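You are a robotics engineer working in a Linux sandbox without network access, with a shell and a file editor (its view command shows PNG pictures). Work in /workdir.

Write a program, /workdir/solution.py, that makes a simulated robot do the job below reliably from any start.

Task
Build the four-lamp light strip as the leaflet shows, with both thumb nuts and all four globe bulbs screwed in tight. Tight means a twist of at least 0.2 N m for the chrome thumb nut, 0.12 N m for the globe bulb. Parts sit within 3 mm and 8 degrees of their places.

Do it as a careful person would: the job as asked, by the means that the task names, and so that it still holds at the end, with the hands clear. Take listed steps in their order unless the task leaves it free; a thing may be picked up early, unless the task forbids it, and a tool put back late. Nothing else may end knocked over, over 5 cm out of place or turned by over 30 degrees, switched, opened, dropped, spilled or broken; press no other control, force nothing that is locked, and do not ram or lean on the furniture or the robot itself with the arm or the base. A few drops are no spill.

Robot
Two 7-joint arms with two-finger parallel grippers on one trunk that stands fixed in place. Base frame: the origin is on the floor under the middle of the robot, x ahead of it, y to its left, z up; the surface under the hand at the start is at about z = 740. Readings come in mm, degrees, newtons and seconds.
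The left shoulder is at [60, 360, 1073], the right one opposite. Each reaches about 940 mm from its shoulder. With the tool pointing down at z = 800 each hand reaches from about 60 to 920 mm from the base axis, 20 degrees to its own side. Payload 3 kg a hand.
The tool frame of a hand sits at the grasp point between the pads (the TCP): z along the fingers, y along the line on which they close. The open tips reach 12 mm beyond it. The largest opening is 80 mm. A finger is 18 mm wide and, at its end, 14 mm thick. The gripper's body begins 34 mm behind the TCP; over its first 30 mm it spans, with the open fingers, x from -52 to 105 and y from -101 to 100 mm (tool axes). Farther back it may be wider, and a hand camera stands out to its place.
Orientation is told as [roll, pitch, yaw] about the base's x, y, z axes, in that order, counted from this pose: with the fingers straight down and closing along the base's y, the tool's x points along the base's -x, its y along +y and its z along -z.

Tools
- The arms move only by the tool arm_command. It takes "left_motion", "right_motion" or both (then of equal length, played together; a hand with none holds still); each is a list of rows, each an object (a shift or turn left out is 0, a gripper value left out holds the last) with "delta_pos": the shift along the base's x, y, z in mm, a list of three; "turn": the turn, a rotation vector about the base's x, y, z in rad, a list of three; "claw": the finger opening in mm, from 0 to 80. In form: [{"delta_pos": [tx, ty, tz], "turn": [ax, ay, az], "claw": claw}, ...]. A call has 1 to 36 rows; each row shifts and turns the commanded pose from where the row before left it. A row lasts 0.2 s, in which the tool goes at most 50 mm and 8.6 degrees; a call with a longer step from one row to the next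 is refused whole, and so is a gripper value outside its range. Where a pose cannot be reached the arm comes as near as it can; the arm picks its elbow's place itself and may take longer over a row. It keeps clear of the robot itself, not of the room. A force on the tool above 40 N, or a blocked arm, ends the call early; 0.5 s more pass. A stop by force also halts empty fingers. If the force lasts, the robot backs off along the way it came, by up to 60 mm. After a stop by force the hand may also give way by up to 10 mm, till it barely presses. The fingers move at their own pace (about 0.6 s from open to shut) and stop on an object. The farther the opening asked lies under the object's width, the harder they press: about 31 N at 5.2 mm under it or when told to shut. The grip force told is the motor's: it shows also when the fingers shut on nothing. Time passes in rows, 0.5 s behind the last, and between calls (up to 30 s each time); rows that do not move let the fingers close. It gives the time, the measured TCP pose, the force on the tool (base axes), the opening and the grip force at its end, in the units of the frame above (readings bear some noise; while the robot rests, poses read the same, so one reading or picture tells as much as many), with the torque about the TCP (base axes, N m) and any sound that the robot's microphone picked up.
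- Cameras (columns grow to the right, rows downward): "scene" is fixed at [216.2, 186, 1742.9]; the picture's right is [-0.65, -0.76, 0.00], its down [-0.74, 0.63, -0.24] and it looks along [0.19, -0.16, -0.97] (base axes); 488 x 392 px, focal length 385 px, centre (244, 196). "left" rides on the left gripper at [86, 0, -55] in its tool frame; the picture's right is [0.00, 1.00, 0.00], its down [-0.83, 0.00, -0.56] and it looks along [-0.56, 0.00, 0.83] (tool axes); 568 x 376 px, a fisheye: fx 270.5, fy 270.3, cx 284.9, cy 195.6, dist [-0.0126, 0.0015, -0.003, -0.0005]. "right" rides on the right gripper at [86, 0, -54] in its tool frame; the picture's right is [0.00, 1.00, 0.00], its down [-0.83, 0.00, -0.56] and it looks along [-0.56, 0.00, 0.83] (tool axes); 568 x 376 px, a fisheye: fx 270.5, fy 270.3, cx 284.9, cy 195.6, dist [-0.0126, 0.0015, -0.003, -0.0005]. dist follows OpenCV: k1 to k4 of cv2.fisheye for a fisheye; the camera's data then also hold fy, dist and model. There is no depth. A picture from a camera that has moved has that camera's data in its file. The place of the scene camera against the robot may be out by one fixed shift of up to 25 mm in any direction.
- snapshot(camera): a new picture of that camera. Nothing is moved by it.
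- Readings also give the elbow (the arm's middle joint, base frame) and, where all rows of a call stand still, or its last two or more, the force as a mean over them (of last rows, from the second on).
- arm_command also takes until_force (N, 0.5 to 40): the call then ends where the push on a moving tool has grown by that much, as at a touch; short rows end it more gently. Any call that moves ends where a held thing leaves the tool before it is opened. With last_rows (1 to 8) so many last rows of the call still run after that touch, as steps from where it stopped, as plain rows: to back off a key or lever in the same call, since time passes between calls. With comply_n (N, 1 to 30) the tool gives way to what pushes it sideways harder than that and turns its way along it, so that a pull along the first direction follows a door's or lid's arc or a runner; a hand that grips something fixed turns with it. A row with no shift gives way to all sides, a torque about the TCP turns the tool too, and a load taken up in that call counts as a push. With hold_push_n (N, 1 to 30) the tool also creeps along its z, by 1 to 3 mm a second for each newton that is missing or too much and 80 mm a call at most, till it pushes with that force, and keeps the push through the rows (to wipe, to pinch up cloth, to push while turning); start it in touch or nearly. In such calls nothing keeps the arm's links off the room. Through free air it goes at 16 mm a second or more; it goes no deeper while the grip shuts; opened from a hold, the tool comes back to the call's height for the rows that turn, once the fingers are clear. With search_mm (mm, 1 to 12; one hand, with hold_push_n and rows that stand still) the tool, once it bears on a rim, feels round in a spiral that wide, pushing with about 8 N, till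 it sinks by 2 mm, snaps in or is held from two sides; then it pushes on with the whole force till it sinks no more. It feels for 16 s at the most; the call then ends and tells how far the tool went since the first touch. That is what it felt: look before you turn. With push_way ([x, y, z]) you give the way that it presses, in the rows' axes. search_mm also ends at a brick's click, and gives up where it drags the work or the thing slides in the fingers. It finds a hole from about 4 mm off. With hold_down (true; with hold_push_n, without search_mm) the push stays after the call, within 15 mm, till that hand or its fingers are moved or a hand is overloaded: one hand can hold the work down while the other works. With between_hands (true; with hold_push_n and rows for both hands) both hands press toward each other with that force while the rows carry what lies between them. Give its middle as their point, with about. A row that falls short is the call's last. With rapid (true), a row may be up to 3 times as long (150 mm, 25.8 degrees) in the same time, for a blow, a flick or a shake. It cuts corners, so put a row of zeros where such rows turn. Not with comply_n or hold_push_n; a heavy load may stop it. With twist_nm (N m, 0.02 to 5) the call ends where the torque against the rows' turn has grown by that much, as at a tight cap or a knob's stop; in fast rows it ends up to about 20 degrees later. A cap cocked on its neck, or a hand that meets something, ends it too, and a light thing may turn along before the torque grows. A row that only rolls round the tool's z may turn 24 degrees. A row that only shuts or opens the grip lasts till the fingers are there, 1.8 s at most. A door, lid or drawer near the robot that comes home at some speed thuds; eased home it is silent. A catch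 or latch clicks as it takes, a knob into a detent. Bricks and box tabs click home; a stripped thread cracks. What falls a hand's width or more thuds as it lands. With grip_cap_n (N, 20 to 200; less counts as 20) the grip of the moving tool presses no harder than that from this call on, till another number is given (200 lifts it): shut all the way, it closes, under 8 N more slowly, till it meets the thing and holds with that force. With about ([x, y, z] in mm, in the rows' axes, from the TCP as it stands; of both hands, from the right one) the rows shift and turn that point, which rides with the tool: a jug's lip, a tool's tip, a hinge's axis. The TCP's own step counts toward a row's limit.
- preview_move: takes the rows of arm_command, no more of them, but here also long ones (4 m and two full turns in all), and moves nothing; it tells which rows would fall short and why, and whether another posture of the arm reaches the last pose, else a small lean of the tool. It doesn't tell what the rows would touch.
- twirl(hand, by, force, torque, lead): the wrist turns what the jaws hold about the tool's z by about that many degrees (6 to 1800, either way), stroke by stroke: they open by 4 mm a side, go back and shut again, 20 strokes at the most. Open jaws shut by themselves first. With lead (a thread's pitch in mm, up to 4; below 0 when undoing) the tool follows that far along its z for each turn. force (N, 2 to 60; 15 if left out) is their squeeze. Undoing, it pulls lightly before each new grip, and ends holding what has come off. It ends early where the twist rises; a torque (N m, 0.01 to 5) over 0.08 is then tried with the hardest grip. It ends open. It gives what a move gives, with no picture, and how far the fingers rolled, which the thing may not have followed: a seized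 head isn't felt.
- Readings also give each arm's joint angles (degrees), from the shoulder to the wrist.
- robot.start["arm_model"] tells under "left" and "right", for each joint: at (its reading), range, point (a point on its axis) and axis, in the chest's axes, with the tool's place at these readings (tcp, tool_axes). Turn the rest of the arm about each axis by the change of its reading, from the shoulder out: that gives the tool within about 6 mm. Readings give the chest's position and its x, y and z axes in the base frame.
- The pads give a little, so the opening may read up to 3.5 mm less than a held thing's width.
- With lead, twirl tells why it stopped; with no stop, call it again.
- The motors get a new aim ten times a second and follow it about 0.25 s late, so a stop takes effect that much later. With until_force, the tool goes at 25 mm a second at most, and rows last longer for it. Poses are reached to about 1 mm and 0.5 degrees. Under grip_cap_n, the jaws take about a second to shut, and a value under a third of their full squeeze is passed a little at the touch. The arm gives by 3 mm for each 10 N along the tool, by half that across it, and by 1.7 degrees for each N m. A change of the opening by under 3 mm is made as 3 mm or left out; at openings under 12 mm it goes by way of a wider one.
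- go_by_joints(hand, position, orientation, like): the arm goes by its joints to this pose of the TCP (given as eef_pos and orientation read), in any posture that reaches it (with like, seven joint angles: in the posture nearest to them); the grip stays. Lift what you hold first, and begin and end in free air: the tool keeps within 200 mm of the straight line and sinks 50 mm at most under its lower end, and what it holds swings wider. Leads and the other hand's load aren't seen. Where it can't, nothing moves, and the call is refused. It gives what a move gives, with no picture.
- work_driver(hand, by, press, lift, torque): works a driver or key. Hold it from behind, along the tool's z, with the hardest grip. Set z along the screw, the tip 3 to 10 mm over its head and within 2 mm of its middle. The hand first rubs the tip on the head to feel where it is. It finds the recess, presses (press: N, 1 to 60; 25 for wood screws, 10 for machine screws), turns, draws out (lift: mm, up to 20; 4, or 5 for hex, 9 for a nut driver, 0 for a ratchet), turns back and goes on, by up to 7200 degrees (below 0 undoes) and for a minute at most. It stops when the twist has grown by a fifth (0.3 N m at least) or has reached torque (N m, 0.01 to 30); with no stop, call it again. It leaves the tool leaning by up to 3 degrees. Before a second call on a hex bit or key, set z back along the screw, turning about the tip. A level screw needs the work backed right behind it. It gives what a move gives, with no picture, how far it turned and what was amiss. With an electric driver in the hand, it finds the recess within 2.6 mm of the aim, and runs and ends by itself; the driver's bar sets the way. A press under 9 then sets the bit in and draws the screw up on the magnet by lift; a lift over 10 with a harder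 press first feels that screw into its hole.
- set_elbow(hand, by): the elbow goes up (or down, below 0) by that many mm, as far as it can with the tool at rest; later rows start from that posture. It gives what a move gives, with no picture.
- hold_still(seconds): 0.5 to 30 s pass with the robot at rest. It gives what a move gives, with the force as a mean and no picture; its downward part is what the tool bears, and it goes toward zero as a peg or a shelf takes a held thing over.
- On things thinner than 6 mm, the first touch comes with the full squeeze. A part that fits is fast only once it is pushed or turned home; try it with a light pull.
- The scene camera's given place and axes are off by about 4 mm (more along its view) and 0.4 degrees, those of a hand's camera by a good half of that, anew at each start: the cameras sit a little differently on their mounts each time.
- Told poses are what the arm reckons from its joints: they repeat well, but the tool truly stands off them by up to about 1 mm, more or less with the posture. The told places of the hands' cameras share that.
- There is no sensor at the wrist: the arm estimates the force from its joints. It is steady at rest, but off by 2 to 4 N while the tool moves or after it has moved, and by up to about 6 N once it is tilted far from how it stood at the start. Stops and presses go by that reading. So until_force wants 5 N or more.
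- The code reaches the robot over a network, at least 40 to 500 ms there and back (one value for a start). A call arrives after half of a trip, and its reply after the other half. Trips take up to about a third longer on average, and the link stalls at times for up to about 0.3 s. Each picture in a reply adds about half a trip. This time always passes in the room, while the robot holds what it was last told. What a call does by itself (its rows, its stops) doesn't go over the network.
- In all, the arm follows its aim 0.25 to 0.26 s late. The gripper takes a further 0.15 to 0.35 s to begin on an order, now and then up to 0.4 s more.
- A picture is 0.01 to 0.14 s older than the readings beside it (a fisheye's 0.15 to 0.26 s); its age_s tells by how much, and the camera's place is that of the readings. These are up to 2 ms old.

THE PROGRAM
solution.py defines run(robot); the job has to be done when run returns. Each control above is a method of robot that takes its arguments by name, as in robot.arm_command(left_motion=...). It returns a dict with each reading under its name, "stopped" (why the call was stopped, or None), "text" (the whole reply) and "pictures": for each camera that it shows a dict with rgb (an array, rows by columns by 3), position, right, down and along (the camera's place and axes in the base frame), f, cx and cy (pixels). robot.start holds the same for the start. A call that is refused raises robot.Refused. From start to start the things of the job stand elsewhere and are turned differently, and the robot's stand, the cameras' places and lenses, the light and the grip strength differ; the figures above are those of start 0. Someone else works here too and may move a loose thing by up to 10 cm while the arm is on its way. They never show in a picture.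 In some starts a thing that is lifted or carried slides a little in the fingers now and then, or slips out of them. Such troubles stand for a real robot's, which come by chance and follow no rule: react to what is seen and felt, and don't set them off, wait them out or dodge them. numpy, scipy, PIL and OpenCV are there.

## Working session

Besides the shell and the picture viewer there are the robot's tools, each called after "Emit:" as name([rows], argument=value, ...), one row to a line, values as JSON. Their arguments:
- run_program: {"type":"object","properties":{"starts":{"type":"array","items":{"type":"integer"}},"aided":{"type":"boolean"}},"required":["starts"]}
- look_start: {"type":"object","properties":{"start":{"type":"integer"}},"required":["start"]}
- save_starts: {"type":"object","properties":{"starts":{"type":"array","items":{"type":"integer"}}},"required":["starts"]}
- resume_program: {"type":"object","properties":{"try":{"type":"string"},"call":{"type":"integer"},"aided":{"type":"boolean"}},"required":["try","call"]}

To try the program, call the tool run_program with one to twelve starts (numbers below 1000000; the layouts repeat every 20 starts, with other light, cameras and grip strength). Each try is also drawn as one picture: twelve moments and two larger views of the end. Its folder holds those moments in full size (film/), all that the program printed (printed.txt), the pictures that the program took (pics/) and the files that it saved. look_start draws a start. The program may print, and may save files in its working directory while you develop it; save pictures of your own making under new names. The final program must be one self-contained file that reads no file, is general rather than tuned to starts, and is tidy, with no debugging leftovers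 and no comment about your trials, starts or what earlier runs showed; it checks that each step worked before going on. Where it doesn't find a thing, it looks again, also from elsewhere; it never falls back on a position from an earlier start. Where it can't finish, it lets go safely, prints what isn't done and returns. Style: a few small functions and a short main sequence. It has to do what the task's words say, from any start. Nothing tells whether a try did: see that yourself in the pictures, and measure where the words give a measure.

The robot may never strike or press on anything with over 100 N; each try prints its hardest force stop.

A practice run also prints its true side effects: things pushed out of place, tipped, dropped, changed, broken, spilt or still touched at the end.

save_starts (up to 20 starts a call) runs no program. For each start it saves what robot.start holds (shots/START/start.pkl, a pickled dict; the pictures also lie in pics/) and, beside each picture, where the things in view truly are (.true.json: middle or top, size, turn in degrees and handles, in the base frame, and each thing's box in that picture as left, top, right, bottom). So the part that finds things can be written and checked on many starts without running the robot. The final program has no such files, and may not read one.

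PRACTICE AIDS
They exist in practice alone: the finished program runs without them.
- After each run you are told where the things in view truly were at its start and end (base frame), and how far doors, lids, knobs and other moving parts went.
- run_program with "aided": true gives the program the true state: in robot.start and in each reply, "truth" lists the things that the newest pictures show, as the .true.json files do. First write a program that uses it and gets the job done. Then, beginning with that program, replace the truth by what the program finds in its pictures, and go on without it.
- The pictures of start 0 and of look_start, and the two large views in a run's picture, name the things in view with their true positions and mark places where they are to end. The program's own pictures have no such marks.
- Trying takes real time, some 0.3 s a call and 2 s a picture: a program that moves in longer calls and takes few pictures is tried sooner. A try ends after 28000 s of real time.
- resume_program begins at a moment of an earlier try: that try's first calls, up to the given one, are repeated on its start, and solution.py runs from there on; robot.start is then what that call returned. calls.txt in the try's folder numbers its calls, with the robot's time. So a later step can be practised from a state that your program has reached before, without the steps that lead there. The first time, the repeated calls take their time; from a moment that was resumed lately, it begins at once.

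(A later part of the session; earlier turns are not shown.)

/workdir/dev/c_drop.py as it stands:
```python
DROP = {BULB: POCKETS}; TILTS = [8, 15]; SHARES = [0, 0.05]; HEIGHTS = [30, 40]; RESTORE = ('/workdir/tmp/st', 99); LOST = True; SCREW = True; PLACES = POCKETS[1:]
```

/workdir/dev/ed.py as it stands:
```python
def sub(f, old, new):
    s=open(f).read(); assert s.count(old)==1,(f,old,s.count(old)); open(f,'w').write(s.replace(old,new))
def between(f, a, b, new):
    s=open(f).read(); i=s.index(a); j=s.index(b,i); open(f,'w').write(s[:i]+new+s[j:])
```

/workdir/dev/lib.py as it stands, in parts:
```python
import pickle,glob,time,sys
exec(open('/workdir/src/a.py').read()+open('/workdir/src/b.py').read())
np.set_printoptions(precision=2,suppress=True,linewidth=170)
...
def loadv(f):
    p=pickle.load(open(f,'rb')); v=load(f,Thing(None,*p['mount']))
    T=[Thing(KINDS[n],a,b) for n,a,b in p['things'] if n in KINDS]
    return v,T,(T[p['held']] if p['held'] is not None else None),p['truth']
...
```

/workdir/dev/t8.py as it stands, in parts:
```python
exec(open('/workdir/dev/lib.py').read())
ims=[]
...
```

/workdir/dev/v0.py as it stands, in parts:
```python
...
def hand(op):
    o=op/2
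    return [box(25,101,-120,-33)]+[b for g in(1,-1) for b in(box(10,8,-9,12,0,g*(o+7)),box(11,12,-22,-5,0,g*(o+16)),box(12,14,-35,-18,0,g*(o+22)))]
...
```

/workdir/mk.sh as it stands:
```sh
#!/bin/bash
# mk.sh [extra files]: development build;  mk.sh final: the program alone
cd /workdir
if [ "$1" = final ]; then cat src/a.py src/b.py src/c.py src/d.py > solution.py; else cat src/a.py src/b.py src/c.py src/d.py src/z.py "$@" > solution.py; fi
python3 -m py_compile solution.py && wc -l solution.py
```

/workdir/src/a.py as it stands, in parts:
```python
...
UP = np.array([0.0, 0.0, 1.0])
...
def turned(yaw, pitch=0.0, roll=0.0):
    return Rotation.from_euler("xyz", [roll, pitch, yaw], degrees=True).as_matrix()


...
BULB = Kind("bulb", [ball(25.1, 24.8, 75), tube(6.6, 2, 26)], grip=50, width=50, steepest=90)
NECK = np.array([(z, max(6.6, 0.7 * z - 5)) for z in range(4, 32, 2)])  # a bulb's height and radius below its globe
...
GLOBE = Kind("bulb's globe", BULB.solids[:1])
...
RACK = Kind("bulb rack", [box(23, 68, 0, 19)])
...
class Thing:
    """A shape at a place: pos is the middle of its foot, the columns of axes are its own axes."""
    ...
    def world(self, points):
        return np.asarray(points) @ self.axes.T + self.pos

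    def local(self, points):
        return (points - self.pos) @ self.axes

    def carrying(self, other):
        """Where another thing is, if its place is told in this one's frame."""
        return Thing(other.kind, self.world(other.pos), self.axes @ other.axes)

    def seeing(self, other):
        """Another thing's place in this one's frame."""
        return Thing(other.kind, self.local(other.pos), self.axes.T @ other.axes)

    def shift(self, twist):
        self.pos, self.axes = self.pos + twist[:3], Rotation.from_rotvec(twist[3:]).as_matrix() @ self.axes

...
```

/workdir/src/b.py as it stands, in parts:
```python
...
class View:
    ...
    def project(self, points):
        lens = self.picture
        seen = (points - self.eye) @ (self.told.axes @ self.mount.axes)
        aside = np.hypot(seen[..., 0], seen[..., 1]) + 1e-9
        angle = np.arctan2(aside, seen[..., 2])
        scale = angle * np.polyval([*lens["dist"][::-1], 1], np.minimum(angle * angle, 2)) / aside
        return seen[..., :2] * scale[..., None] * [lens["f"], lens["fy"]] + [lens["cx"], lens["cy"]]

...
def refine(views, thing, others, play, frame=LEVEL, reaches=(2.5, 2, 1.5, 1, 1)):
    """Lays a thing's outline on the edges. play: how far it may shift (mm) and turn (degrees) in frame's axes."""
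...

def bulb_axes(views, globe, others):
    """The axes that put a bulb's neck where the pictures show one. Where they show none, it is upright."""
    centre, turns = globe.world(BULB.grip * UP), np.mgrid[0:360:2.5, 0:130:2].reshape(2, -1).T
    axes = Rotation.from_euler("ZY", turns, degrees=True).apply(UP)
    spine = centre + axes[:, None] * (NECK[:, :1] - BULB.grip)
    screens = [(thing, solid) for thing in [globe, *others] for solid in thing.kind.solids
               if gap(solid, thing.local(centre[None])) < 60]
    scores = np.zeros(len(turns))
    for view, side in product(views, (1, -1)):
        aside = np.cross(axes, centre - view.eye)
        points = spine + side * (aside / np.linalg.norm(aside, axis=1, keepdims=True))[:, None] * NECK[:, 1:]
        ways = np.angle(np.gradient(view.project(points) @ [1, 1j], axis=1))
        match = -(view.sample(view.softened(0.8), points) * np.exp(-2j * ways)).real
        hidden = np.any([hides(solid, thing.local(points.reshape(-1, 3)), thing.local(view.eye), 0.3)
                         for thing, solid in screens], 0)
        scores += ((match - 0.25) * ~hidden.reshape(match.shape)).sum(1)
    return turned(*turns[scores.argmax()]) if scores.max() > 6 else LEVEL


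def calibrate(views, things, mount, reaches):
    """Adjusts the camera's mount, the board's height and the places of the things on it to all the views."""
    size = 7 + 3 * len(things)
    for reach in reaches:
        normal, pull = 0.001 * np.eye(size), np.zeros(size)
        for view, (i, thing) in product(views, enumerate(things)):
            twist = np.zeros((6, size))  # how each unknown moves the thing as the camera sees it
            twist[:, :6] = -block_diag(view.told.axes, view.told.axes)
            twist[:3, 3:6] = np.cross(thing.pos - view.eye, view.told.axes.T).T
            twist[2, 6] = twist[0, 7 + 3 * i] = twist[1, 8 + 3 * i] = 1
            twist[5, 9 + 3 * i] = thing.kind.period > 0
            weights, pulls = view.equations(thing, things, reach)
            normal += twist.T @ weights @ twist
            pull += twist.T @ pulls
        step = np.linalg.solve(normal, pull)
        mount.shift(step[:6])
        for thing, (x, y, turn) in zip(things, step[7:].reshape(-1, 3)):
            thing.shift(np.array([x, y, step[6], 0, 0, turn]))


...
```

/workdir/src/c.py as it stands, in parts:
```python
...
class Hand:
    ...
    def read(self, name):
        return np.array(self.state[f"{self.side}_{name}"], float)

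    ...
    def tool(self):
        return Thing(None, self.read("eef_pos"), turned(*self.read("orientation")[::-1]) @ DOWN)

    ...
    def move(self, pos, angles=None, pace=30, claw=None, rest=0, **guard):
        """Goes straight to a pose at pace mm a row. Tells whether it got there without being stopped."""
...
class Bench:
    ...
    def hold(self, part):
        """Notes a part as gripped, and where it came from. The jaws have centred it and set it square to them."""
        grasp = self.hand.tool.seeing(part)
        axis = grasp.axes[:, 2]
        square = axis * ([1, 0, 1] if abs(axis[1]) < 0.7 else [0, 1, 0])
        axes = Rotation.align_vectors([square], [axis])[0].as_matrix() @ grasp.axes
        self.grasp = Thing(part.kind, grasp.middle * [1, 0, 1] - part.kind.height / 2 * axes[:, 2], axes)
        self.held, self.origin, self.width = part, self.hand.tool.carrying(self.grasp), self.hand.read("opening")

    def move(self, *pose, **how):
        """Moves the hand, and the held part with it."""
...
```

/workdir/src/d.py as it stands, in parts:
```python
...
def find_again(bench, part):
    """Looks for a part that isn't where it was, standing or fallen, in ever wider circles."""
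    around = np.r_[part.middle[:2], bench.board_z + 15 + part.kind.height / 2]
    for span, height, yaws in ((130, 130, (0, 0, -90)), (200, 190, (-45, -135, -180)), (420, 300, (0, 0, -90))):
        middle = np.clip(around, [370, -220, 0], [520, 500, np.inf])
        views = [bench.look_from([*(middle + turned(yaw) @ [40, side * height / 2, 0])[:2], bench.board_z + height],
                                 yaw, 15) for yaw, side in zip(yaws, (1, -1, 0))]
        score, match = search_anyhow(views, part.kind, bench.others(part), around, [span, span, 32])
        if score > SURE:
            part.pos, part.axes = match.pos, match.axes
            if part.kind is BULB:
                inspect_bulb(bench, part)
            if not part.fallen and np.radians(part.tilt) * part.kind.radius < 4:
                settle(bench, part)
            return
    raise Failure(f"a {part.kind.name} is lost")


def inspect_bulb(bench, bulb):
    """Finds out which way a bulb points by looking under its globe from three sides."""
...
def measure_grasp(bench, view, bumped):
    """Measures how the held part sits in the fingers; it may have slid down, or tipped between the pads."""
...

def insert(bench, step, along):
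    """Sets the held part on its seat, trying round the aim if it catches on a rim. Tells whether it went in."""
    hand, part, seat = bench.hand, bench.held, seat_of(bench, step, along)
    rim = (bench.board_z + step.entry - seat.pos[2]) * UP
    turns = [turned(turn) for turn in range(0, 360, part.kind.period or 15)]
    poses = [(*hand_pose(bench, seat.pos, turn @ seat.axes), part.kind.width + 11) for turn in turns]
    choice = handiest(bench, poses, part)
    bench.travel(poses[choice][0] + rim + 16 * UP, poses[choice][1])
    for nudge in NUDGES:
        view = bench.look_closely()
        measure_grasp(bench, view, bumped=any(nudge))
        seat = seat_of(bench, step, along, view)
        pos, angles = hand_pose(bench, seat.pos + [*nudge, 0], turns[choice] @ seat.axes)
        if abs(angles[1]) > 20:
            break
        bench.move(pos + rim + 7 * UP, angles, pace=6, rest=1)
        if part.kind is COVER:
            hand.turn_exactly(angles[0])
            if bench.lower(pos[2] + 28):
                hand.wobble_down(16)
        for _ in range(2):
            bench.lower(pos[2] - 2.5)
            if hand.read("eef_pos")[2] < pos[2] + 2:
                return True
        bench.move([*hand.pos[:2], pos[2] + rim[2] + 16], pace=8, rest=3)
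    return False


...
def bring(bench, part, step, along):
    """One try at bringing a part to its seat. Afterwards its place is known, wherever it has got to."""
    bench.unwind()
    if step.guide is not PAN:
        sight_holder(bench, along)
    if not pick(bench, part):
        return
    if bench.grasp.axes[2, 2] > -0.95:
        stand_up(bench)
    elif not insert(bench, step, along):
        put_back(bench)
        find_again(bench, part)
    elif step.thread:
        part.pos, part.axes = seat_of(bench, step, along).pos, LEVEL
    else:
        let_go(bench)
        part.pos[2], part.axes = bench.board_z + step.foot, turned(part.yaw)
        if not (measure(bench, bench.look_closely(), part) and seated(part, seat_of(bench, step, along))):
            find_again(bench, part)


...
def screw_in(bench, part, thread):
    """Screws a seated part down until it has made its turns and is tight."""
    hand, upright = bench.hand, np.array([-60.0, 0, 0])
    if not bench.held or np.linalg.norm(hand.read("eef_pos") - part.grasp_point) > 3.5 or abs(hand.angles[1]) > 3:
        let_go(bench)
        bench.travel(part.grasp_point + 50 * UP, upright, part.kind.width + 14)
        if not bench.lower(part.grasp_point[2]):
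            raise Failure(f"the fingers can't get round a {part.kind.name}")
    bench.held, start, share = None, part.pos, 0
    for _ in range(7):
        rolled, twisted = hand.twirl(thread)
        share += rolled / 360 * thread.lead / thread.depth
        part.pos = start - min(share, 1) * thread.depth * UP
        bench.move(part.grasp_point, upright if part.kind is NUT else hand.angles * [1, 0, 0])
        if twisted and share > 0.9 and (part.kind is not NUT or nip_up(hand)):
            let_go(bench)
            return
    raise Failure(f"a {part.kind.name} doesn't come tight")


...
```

```bash
cd /workdir; grep -v "follow\|joints" runs/033_start8/log.txt | cut -c1-250 | awk '$1<960' | head -70
```

```text
 620.6 look 0 [461.7 349.5 880.9] [-0.4 14.8 -0.2] cmd [461.94 350.04 881.01] [-0.08 14.92 -0.16]
 623.0 look 1 [461.7 220.4 880.9] [-0.2 15.2 -0.1] cmd [461.94 220.4  881.01] [-0.04 15.08 -0.08]
 627.3 look 2 [421.3 244.7 881.7] [ -0.2  15.  -90.1] cmd [421.3 244.7 881.7] [-90.1  15.   -0.2]
 627.3   search 11s [('0.75', 'bulb [443.28 268.62 747.07] yaw 1.98 tilt 2.0'), ('0.55', 'bulb [399.95 296.24 792.47] yaw -33.52 tilt 84.9 mid [431.56 276.53 795.8 ]'), ('0.55', 'bulb [443.29 220.08 795.44] yaw 105.33 tilt 88.3 mid [442.42 257.45 796
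 627.3   search 3s [('0.75', 'bulb [454.07 259.47 749.69] yaw 140.02 tilt 18.6 mid [445.11 267.33 785.13]')]
 642.9 look 3 [442.4 355.9 880.1] [  0.3   0.1 -89.9] cmd [442.4 355.9 880.1] [-89.9   0.1   0.3]
 646.5 look 4 [365.7 306.1 881.9] [ -0.1  -0.3 -25. ] cmd [365.33 305.97 881.41] [-25.    -0.12  -0.04]
 650.1 look 5 [377.2 214.5 881.5] [-0.1  0.1 40.1] cmd [377.08 214.99 881.25] [40.04  0.04 -0.04]
 650.1   inspected bulb [414.86 299.5  767.73] yaw -47.50 tilt 54.0 mid [435.3  277.2  789.72] [ 0.55 -0.6   0.59] TRUE [435.0, 277.0, 790.0] foot 740.0 yaw -101.0 tilt 54
 650.1 FOUND AGAIN bulb [414.86 299.5  767.73] yaw -47.50 tilt 54.0 mid [435.3  277.2  789.72] TRUE [435.0, 277.0, 790.0] foot 740.0 yaw -101.0 tilt 54
 654.6 look 6 [485.  100.7 855.3] [0.2 0.1 0. ] cmd [484.79 100.92 855.17] [0.   0.04 0.08]
 654.6   sight lampholder [484.74 101.17 755.08] yaw 90.07 tilt 0.0 TRUE [485.0, 102.0, 779.0] foot 756.0 yaw -90.0 tilt 0
 654.6   handiest 3 (array([442.51, 269.85, 797.12]), array([-47.53,   0.  ,   0.  ]), 64) 20.9
 659.2 look 7 [442.8 269.  887.1] [  0.    0.  -47.7] cmd [442.62 269.51 887.08] [-47.6   0.    0. ]
 659.2   measure True bulb [414.78 299.81 767.73] yaw -47.47 tilt 54.0 mid [435.23 277.51 789.72] [0.59 1.  ] TRUE [435.0, 277.0, 790.0] foot 740.0 yaw -101.0 tilt 54
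 662.0 look 8 [442.6 270.1 846.1] [  0.    0.  -47.7] cmd [442.12 269.99 846.06] [-47.6   0.    0. ]
 662.0   measure True bulb [414.71 300.14 767.73] yaw -47.51 tilt 54.0 mid [435.15 277.83 789.72] [0.65 1.  ] TRUE [435.0, 277.0, 790.0] foot 740.0 yaw -101.0 tilt 54
 667.3   lower 797.1 True [442.3 269.9 796.6] F [0.4 1.6 1.3] 
 669.0   hold 49.3 [41.   -0.   28.87]
 669.0   spot [410.   500.   739.08] [5. 0. 0.]
 678.0   lower 762.6 False [420.9 500.7 770.7] F [ 0.2  0.9 -0.7] stopped in row 10 (left hand): the force on the tool changed by as much as was asked; the commanded pose now l
 684.4 look 9 [450.4 564.3 881. ] [-0.2 14.9  0.2] cmd [450.27 564.58 881.05] [ 0.08 14.96 -0.08]
 686.7 look 10 [450.4 434.3 881.1] [-0.2 14.9  0.2] cmd [450.27 434.58 881.09] [ 0.08 14.96 -0.08]
 690.9 look 11 [409.8 458.7 881.1] [  0.   15.2 -90.1] cmd [410.03 459.34 881.09] [-90.04  15.08   0.  ]
 690.9   search 12s [('0.83', 'bulb [414.41 504.19 715.14] yaw -0.18 tilt 3.5'), ('0.60', 'bulb [366.78 502.42 769.69] yaw 179.54 tilt 96.5 mid [403.93 501.8  765.45]'), ('0.56', 'bulb [459.26 476.96 770.51] yaw -29.73 tilt 97.4 mid [427.1  495.42 76
 690.9   search 3s [('0.83', 'bulb [427.7  491.46 716.48] yaw 140.94 tilt 17.7 mid [419.19 499.04 752.1 ]')]
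 708.2 look 12 [415.7 586.5 881.4] [  0.3   0.  -89.8] cmd [415.99 586.64 881.21] [-89.92   0.     0.12]
 711.8 look 13 [339.  537.6 881.6] [  0.    0.1 -25.1] cmd [339.09 537.64 881.29] [-25.04   0.04   0.  ]
 715.3 look 14 [350.8 446.2 881. ] [ 0.1 -0.1 39.7] cmd [350.96 446.74 881.05] [39.88 -0.04  0.04]
 715.3   inspected bulb [369.64 497.47 747.19] yaw 5.00 tilt 70.0 mid [404.65 500.54 759.98] [0.94 0.08 0.34] TRUE [405.0, 500.0, 760.0] foot 712.0 yaw -59.0 tilt 66
 715.3 FOUND AGAIN bulb [369.64 497.47 747.19] yaw 5.00 tilt 70.0 mid [404.65 500.54 759.98] TRUE [405.0, 500.0, 760.0] foot 712.0 yaw -59.0 tilt 66
 715.3   stood
 720.2 look 15 [484.7 102.  855.6] [ 0.  -0.1 -0.1] cmd [484.6  101.55 855.29] [-0.04 -0.04  0.  ]
 720.2   sight lampholder [484.71 101.3  755.08] yaw 90.02 tilt 0.0 TRUE [485.0, 102.0, 779.0] foot 756.0 yaw -90.0 tilt 0
 720.2   handiest 0 (array([417.25, 501.65, 764.29]), array([ 4.91, 57.  ,  0.  ]), 68) 87.0
 725.4   tilted [np.float64(417.2472396574756), np.float64(501.65367085045153), np.float64(854.1957935719075)] [ 4.91 57.    0.  ] [-55.4  36.5  40.9 116.7 -25.2  96.3   9.1] elbow [ 238.9  524.9 1289.9]
 725.4 look 16 [417.5 501.7 854.3] [ 0.  57.   4.8] cmd [417.35 501.67 854.24] [ 4.87 57.    0.  ]
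 725.4   measure True bulb [369.59 497.48 747.19] yaw 4.61 tilt 70.0 mid [404.62 500.3  759.98] [0.65 1.  ] TRUE [405.0, 500.0, 760.0] foot 712.0 yaw -59.0 tilt 66
 728.3 look 17 [417.  500.8 813.4] [ 0.  57.   4.8] cmd [416.42 501.31 813.2 ] [ 4.87 57.    0.  ]
 728.3   measure True bulb [369.82 497.81 747.19] yaw 4.67 tilt 70.0 mid [404.84 500.68 759.98] [0.64 1.  ] TRUE [405.0, 500.0, 760.0] foot 712.0 yaw -59.0 tilt 66
 733.3   lower 764.3 True [416.9 502.4 764.3] F [-1.   1.1  1.2] 
 735.2   hold 48.6 [11.42 -0.   49.  ]
 735.2   handiest 18 (array([484.43, 100.95, 840.38]), array([ -0.08, -13.  ,   0.  ]), 61) 17.2
 744.1 look 18 [484.2 101.1 866.9] [  0.  -13.   -0.3] cmd [484.34 101.01 867.19] [ -0.17 -13.     0.  ]
 744.1   grasp [11.62  0.09 49.77] axis [-11.85   0.03 -56.06] bulb [484.07 101.19 815.8 ] yaw -0.40 tilt 1.1 [0.32 0.89] TRUE [484.0, 101.0, 854.0] foot 814.0 yaw -42.0 tilt 5
 744.1   seat bulb [484.91 101.58 790.08] yaw 89.80 tilt 0.0
 748.3   lower 838.7 False [485.9 102.6 842.4] F [0.4 3.2 2.8] stopped in row 7 (left hand): the force on the tool changed by as much as was asked; the commanded pose now li
 748.3   inserted True
 748.3 DONE bulb 52.5 real 128s
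 759.8   lower 840.1 True [485.  101.1 840.4] F [-0.9  0.4  2.1] 
 836.2   twirl (1059.0, True) [484.9 101.9 833.5] [ -0.8   0.  167.1] [-192.9    0.    -0.8] fingers rolled: 1059.0 | strokes: 8 | stopped: the twist at the wrist rose to the torque asked for
 839.2 TIGHT real 145s
 847.5 look 19 [ 482.4 -108.1  855.8] [0.1 0.1 0. ] cmd [ 482.91 -108.1   855.37] [0.   0.04 0.04]
 847.5   sight lampholder [ 484.26 -108.72  755.08] yaw -90.29 tilt 0.0 TRUE [484.0, -109.0, 779.0] foot 756.0 yaw 180.0 tilt 0
 847.5   handiest 12 (array([ 333.69, -194.95,  801.08]), array([0., 0., 0.]), 68) 21.6
 851.7 look 20 [ 333.3 -195.   891.2] [0.1 0.1 0.1] cmd [ 333.53 -194.97  891.  ] [0.04 0.04 0.04]
 851.7   measure True bulb [ 335.4  -195.09  751.08] yaw -0.02 tilt 0.0 [0.89 1.  ] TRUE [335.0, -195.0, 789.0] foot 752.0 yaw -90.0 tilt 0
 854.6 look 21 [ 335.3 -195.7  849.6] [-0.1 -0.2  0.1] cmd [ 335.4  -195.09  849.87] [0.04 0.04 0.04]
 854.6   measure True bulb [ 335.03 -194.91  751.08] yaw -0.02 tilt 0.0 [0.76 1.  ] TRUE [335.0, -195.0, 789.0] foot 752.0 yaw -90.0 tilt 0
 859.7   lower 801.1 True [ 335.4 -195.3  800.2] F [-0.7  0.2  1.1] 
 861.4   hold 49.5 [ 0.54 -0.   49.22]
 866.2 DROPPED ('bulb', -157.5) share 0.05 tilt 8
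 869.3 look 22 [ 410.2 -126.6  880.6] [-0.2 15.1  0.4] cmd [ 410.08 -126.22  880.89] [ 0.16 15.04 -0.08]
 871.7 look 23 [ 409.8 -255.9  880.2] [ 0.1 14.8  0. ] cmd [ 409.92 -255.94  880.73] [ 0.   14.92  0.04]
 875.9 look 24 [ 370.1 -231.2  880.8] [ -0.1  14.9 -89.9] cmd [ 370.04 -231.06  880.97] [-89.96  14.96  -0.04]
 875.9   search 13s [('0.90', 'bulb [ 352.89 -195.65  758.81] yaw 0.58 tilt 1.6'), ('0.66', 'bulb [ 402.23 -194.39  805.39] yaw -176.16 tilt 86.3 mid [ 364.96 -196.31  807.83]'), ('0.62', 'bulb [ 302.81 -193.51  805.47] yaw -6.04 tilt 86.4 mid [ 340.
 875.9   search 3s [('0.90', 'bulb [ 352.46 -196.66  758.77] yaw -0.56 tilt 0.3')]
 893.2 look 25 [ 352.  -111.4  880. ] [  0.1   0.2 -90.1] cmd [ 352.  -111.4  880. ] [-90.1   0.2   0.1]
 897.7 look 26 [ 275.3 -162.3  881.6] [ -0.1  -0.2 -24.8] cmd [ 275.3 -162.3  881.6] [-24.8  -0.2  -0.1]
 901.3 look 27 [ 286.9 -251.1  880.6] [ 0.1  0.1 39.9] cmd [ 287.19 -251.39  880.89] [39.96  0.04  0.04]
```

```bash
cd /workdir; cat > dev/t22.py <<'E'
exec(open('/workdir/dev/lib.py').read())
src=open('/workdir/src/b.py').read(); f=src[src.index('def bulb_axes'):src.index('def calibrate')]; exec(f[:f.index('    return ')]+'    return scores, turns\n')
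racks=[Thing(RACK,(377,y,751),turned(90)) for y in(295,-195)]
def test(run,ns,c):
    V=[loadv(f'runs/{run}/v{n:03d}.pkl') for n in ns]; views=[v[0] for v in V]; T=V[-1][1]
    b=min([t for t in T if t.kind is BULB],key=lambda t:np.linalg.norm(t.pos[:2]-c[:2])); others=[t for t in T if t is not b]
    g=Thing(GLOBE,np.array(c,float)-50*UP); refine(views,g,others,[3,3,3,0,0,0])
    s,turns=bulb_axes(views,g,others+racks)
    ax=Rotation.from_euler("ZY", turns, degrees=True).apply(UP); far=ax@ax[s.argmax()]<0.97
    print(run,ns,'best %.1f'%s.max(),turns[s.argmax()],'second %.1f'%s[far].max(),turns[far][s[far].argmax()],'upright %.1f'%s[0],g.pos+50*UP)
    ims=[]; a=ax[s.argmax()]; cen=g.pos+50*UP
    for v in views:
        u=np.cross(a,cen-v.eye); u/=np.linalg.norm(u)
        im=cv2.resize(v.picture['rgb'],None,fx=3,fy=3,interpolation=cv2.INTER_CUBIC)
        for sd in(1,-1):
            for p in v.project(cen+(NECK[:,:1]-50)*a+sd*NECK[:,1:]*u): cv2.circle(im,tuple(np.round((p+.5)*3-.5).astype(int)),1,(0,255,0),-1)
        q=v.project(cen-15*UP)*3; ims.append(cv2.getRectSubPix(im,(360,330),(float(q[0]),float(q[1])))[::-1,::-1,::-1])
    return np.hstack(ims)
cv2.imwrite('m.png',np.vstack([test('033_start8',[3,4,5],[442.3,269.8,796.7]),test('033_start8',[12,13,14],[416,501,764]),test('033_start8',[25,26,27],[352.8,-197,809])]))
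E
python3 dev/t22.py;  grep -v "follow\|joints" runs/033_start8/log.txt | cut -c1-250 | awk '$1>901 && $1<1060'
```

```text
033_start8 [3, 4, 5] best 19.8 [312.5  54. ] second 7.1 [315.  68.] upright -6.8 [442.18 269.68 797.12]
033_start8 [12, 13, 14] best 24.8 [ 7.5 66. ] second 10.5 [357.5  80. ] upright -13.2 [416.46 501.55 764.27]
033_start8 [25, 26, 27] best 6.2 [355.  26.] second 0.9 [180.  74.] upright -5.2 [ 352.76 -197.14  808.88]
 901.3 look 27 [ 286.9 -251.1  880.6] [ 0.1  0.1 39.9] cmd [ 287.19 -251.39  880.89] [39.96  0.04  0.04]
 901.3   inspected bulb [ 352.76 -197.15  758.88] yaw 0.00 tilt 0.0 [0. 0. 1.] TRUE [347.0, -197.0, 798.0] foot 752.0 yaw -89.0 tilt 24
 901.3 FOUND AGAIN bulb [ 352.76 -197.15  758.88] yaw 0.00 tilt 0.0 TRUE [347.0, -197.0, 798.0] foot 752.0 yaw -89.0 tilt 24
 905.9 look 28 [ 484.6 -108.5  854.7] [-0.2 -0.1 -0.1] cmd [ 485.12 -108.39  854.93] [-0.04 -0.04 -0.08]
 905.9   sight lampholder [ 484.29 -108.64  755.08] yaw -90.27 tilt 0.0 TRUE [484.0, -109.0, 779.0] foot 756.0 yaw 180.0 tilt 0
 905.9   handiest 12 (array([ 351.17, -196.86,  808.88]), array([0., 0., 0.]), 68) 28.2
 910.2 look 29 [ 351.2 -196.6  898.1] [-0.2 -0.1 -0.1] cmd [ 351.18 -196.75  898.45] [-0.04 -0.04 -0.08]
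 910.2   measure True bulb [ 352.64 -197.11  758.88] yaw -0.05 tilt 0.0 [0.82 1.  ] TRUE [347.0, -197.0, 798.0] foot 752.0 yaw -89.0 tilt 24
 913.1 look 30 [ 352.3 -197.   857.8] [-0.2 -0.1 -0.1] cmd [ 352.64 -197.11  857.68] [-0.04 -0.04 -0.08]
 913.1   measure True bulb [ 352.7  -197.05  758.88] yaw -0.05 tilt 0.0 [0.7 1. ] TRUE [347.0, -197.0, 798.0] foot 752.0 yaw -89.0 tilt 24
 918.2   lower 808.9 True [ 353.  -197.   808.2] F [1.3 1.7 0.6] 
 919.9   hold 49.3 [ 0.39 -0.   49.52]
 919.9   handiest 18 (array([ 485.67, -108.37,  839.6 ]), array([-0.1, -0.1,  0. ]), 61) 16.8
 925.1 look 31 [ 485.6 -108.7  865.8] [ 0.1  0.1 -0.1] cmd [ 485.64 -108.5   866.28] [-0.1  -0.02  0.04]
 925.1   grasp [ 0.37  0.27 50.01] axis [ -0.27   0.1  -57.3 ] bulb [ 485.14 -108.35  815.79] yaw -0.05 tilt 0.4 [0.38 0.84] TRUE [480.0, -108.0, 856.0] foot 810.0 yaw -89.0 tilt 25
 925.1   seat bulb [ 484.81 -108.64  790.08] yaw 89.78 tilt 0.0
 928.9   lower 837.6 False [ 485.1 -109.3  848.3] F [-0.7  0.9  0.7] stopped in row 6 (left hand): the force on the tool changed by as much as was asked; the commanded pose now li
 930.1   lower 837.6 False [ 484.8 -109.9  847.5] F [-0.2  2.   0. ] stopped in row 3 (left hand): the force on the tool changed by as much as was asked; the commanded pose now li
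 931.9 look 32 [ 485.1 -108.7  866.7] [ 0.2 -0.3 -0.1] cmd [ 484.94 -109.    867.09] [-0.27 -0.27  0.1 ]
 931.9   grasp [ 0.37  0.12 50.28] axis [ -0.06   0.04 -57.3 ] bulb [ 485.   -108.41  816.42] yaw -0.05 tilt 0.3 [0.41 0.85] TRUE [479.0, -108.0, 857.0] foot 811.0 yaw -89.0 tilt 26
 931.9   seat bulb [ 485.08 -108.88  790.08] yaw 90.20 tilt 0.0
 935.8   lower 837.9 False [ 485.7 -109.4  847.7] F [-1.   0.7  1.8] stopped in row 6 (left hand): the force on the tool changed by as much as was asked; the commanded pose now li
 937.1   lower 837.9 False [ 486.1 -109.8  846.8] F [-0.3  2.5 -0.3] stopped in row 3 (left hand): the force on the tool changed by as much as was asked; the commanded pose now li
 938.9 look 33 [ 485.6 -108.7  867.2] [0.1 0.1 0.3] cmd [ 486.09 -109.03  867.36] [ 0.16 -0.06  0.04]
 938.9   grasp [ 0.37  0.2  50.14] axis [ -0.01   0.09 -57.3 ] bulb [ 485.15 -108.41  817.06] yaw 0.35 tilt 0.1 [0.38 0.84] TRUE [480.0, -108.0, 857.0] foot 811.0 yaw -88.0 tilt 27
 938.9   seat bulb [ 485.64 -108.57  790.08] yaw 90.39 tilt 0.0
 943.0   lower 837.7 False [ 485.2 -108.7  845. ] F [ 0.1 -0.8  0.4] stopped in row 7 (left hand): the force on the tool changed by as much as was asked; the commanded pose now li
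 944.2   lower 837.7 True [ 484.9 -108.2  838.2] F [-1.   0.5  2.1] 
 944.2   inserted True
 944.2 DONE bulb -157.5 real 145s
1012.6   twirl (1170.0, False) [ 486.3 -110.4  835. ] [-0.3 -0.5 89.9] [-270.1   -0.5   -0.3] fingers rolled: 1170.0 | strokes: 7
```

View /workdir/m.png

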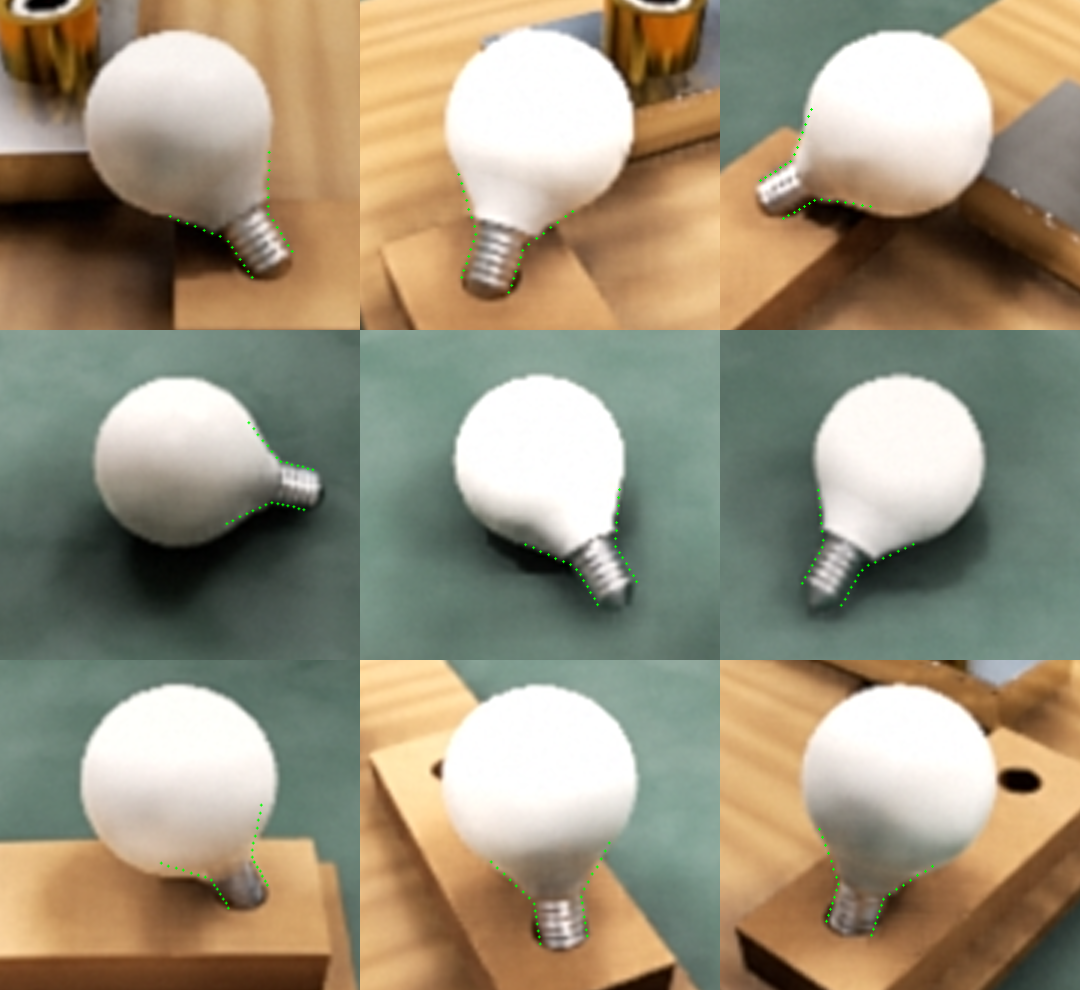

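```bash
cd /workdir; python3 - <<'E'
exec(open('dev/ed.py').read())
sub('src/b.py','scores.max() > 6 else','scores.max() > max(scores[0], 0) + 2 else')
sub('src/d.py','''                inspect_bulb(bench, part)
            if not''','''                inspect_bulb(bench, part)
            elif not''')
sub('src/c.py','''        axes = Rotation.align_vectors([square], [axis])[0].as_matrix() @ grasp.axes
        self.grasp = Thing(part.kind, grasp.middle * [1, 0, 1] - part.kind.height / 2 * axes[:, 2], axes)
''','''        if part.kind is not BULB:
            grasp.shift(np.r_[0, 0, 0, np.cross(axis, square) / np.linalg.norm(square)])
        grasp.pos += tool.local(part.grasp_point) * [1, 0, 1] - grasp.grasp_point
''')
E
grep -n "def hold" -A12 src/c.py
```

```text
106:    def hold(self, part):
107-        """Notes a part as gripped, and where it came from. The jaws have centred it and set it square to them."""
108-        grasp = self.hand.tool.seeing(part)
109-        axis = grasp.axes[:, 2]
110-        square = axis * ([1, 0, 1] if abs(axis[1]) < 0.7 else [0, 1, 0])
111-        if part.kind is not BULB:
112-            grasp.shift(np.r_[0, 0, 0, np.cross(axis, square) / np.linalg.norm(square)])
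113-        grasp.pos += tool.local(part.grasp_point) * [1, 0, 1] - grasp.grasp_point
114-        self.held, self.origin, self.width = part, self.hand.tool.carrying(self.grasp), self.hand.read("opening")
115-
116-    def move(self, *pose, **how):
117-        """Moves the hand, and the held part with it."""
118-        arrived = self.hand.move(*pose, **how)
```

```bash
cd /workdir; python3 - <<'E'
exec(open('dev/ed.py').read())
between('src/c.py','    def hold(self, part):','    def move(self, *pose','''    def hold(self, part):
        """Notes a part as gripped, and where it came from. The jaws have centred it, and squared all but a globe."""
        tool, height = self.hand.tool, BULB.grip if part.kind is BULB else part.kind.height / 2
        axes = tool.seeing(part).axes
        if part.kind is not BULB:
            square = axes[:, 2] * ([1, 0, 1] if abs(axes[1, 2]) < 0.7 else [0, 1, 0])
            axes = Rotation.align_vectors([square], [axes[:, 2]])[0].as_matrix() @ axes
        self.grasp = Thing(part.kind, tool.local(part.world(height * UP)) * [1, 0, 1] - height * axes[:, 2], axes)
        self.held, self.origin, self.width = part, tool.carrying(self.grasp), self.hand.read("opening")

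''')
sub('src/d.py','''def insert(bench, step, along):''','''def askew(bench):
    """Whether the held part is too far out of line with the fingers to be set in."""
    return 180 - bench.grasp.tilt > (32 if bench.held.kind is BULB else 16)


def insert(bench, step, along):''')
sub('src/d.py','''        measure_grasp(bench, view, bumped=any(nudge))
''','''        measure_grasp(bench, view, bumped=any(nudge))
        if askew(bench):
            break
''')
sub('src/d.py','''        if abs(angles[1]) > 20:
            break
''','')
sub('src/d.py','if bench.grasp.axes[2, 2] > -0.95:','if askew(bench):')
sub('src/d.py','or abs(hand.angles[1]) > 3:','or np.hypot(*hand.angles[1:]) > 3:')
E
grep -n " 86[4-7]\." runs/033_start8/calls.txt; cp runs/033_start8/v021.pkl tmp/st/v099.pkl
echo "DROP = {BULB: POCKETS}; TILTS = [15]; SHARES = [0.05]; HEIGHTS = [40]; RESTORE = ('/workdir/tmp/st', 99); LOST = True; SCREW = True; PLACES = POCKETS[2:]" > dev/c_drop.py; ./mk.sh dev/c_drop.py dev/e_drop.py dev/e_restore.py
```

```text
444:444 865.0 s arm_command
445:445 866.2 s arm_command
446:446 866.3 s preview_move
447:447 867.5 s arm_command
1198 solution.py
```

Emit:
resume_program(try="033_start8", call=445, aided=true)

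```text
start 8: the program ran to its end; ended at 1382 s after 176 calls; force stops 0; side effects: none; picture: runs/034_start8/film.png
truly, at the start (base frame, mm): porcelain lampholder middle [333.0, 220.0, 775.0], turned -90.0 degrees; brass lamp sleeve middle [397.0, 222.0, 764.0], turned -90.0 degrees; porcelain lampholder middle [333.0, 155.0, 775.0], turned -90.0 degrees; brass lamp sleeve middle [397.0, 155.0, 764.0], turned -90.0 degrees; porcelain lampholder middle [333.0, -55.0, 775.0], turned -90.0 degrees; brass lamp sleeve middle [397.0, -55.0, 764.0], turned -90.0 degrees; porcelain lampholder middle [333.0, -120.0, 775.0], turned -90.0 degrees; brass lamp sleeve middle [397.0, -122.0, 764.0], turned -90.0 degrees; black spacer middle [333.0, 85.0, 762.0], turned -90.0 degrees; black spacer middle [333.0, 15.0, 762.0], turned -90.0 degrees; chrome lamp cover middle [573.0, 50.0, 762.0], turned -90.0 degrees; chrome thumb nut middle [397.0, 85.0, 761.0], turned -90.0 degrees; chrome thumb nut middle [397.0, 15.0, 761.0], turned -90.0 degrees; globe bulb middle [335.0, 295.0, 789.0], turned -90.0 degrees; globe bulb middle [419.0, 295.0, 789.0], turned -90.0 degrees; globe bulb middle [335.0, -195.0, 789.0], turned -90.0 degrees
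truly, at the end (base frame, mm): porcelain lampholder middle [485.0, 207.0, 779.0], turned -92.0 degrees; brass lamp sleeve middle [485.0, 207.0, 791.0], turned 15.0 degrees; porcelain lampholder middle [485.0, 102.0, 779.0], turned -91.0 degrees; brass lamp sleeve middle [484.0, 102.0, 791.0], turned -99.0 degrees; porcelain lampholder middle [485.0, -3.0, 779.0], turned -92.0 degrees; brass lamp sleeve middle [484.0, -3.0, 791.0], turned -74.0 degrees; brass lamp sleeve middle [485.0, -108.0, 791.0], turned -61.0 degrees; chrome lamp cover middle [485.0, 49.0, 768.0], turned -90.0 degrees; chrome thumb nut middle [485.0, 154.0, 794.0], turned -62.0 degrees; chrome thumb nut middle [485.0, -56.0, 794.0], turned -117.0 degrees; globe bulb middle [485.0, 207.0, 820.0], turned -27.0 degrees; globe bulb middle [485.0, 102.0, 820.0], turned -42.0 degrees; globe bulb middle [484.0, -108.0, 820.0], turned 94.0 degrees; globe bulb middle [485.0, -3.0, 820.0], turned -88.0 degrees; lamp parts board middle [455.0, 50.0, 755.0], turned -90.0 degrees; light strip leaflet middle [730.0, 2.0, 873.0], turned -91.0 degrees
898 FOUND AGAIN bulb [ 330.52 -196.26  764.04] yaw -2.50 tilt 26.0 mid [ 346.9  -196.97  797.66] TRUE [347.0, -197.0, 798.0] foot 752.0 yaw -89.0 tilt 24
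1165 FOUND AGAIN bulb [525.32 453.05 743.51] yaw -7.50 tilt 66.0 mid [559.19 448.59 758.72] TRUE [559.0, 448.0, 760.0] foot 715.0 yaw -56.0 tilt 66
1242 FOUND AGAIN bulb [376.45 497.25 743.96] yaw 5.00 tilt 66.0 mid [410.49 500.23 759.17] TRUE [411.0, 500.0, 760.0] foot 714.0 yaw -43.0 tilt 66
```

```bash
cd /workdir; cp -r src src_034; ./mk.sh
```

```text
1131 solution.py
```

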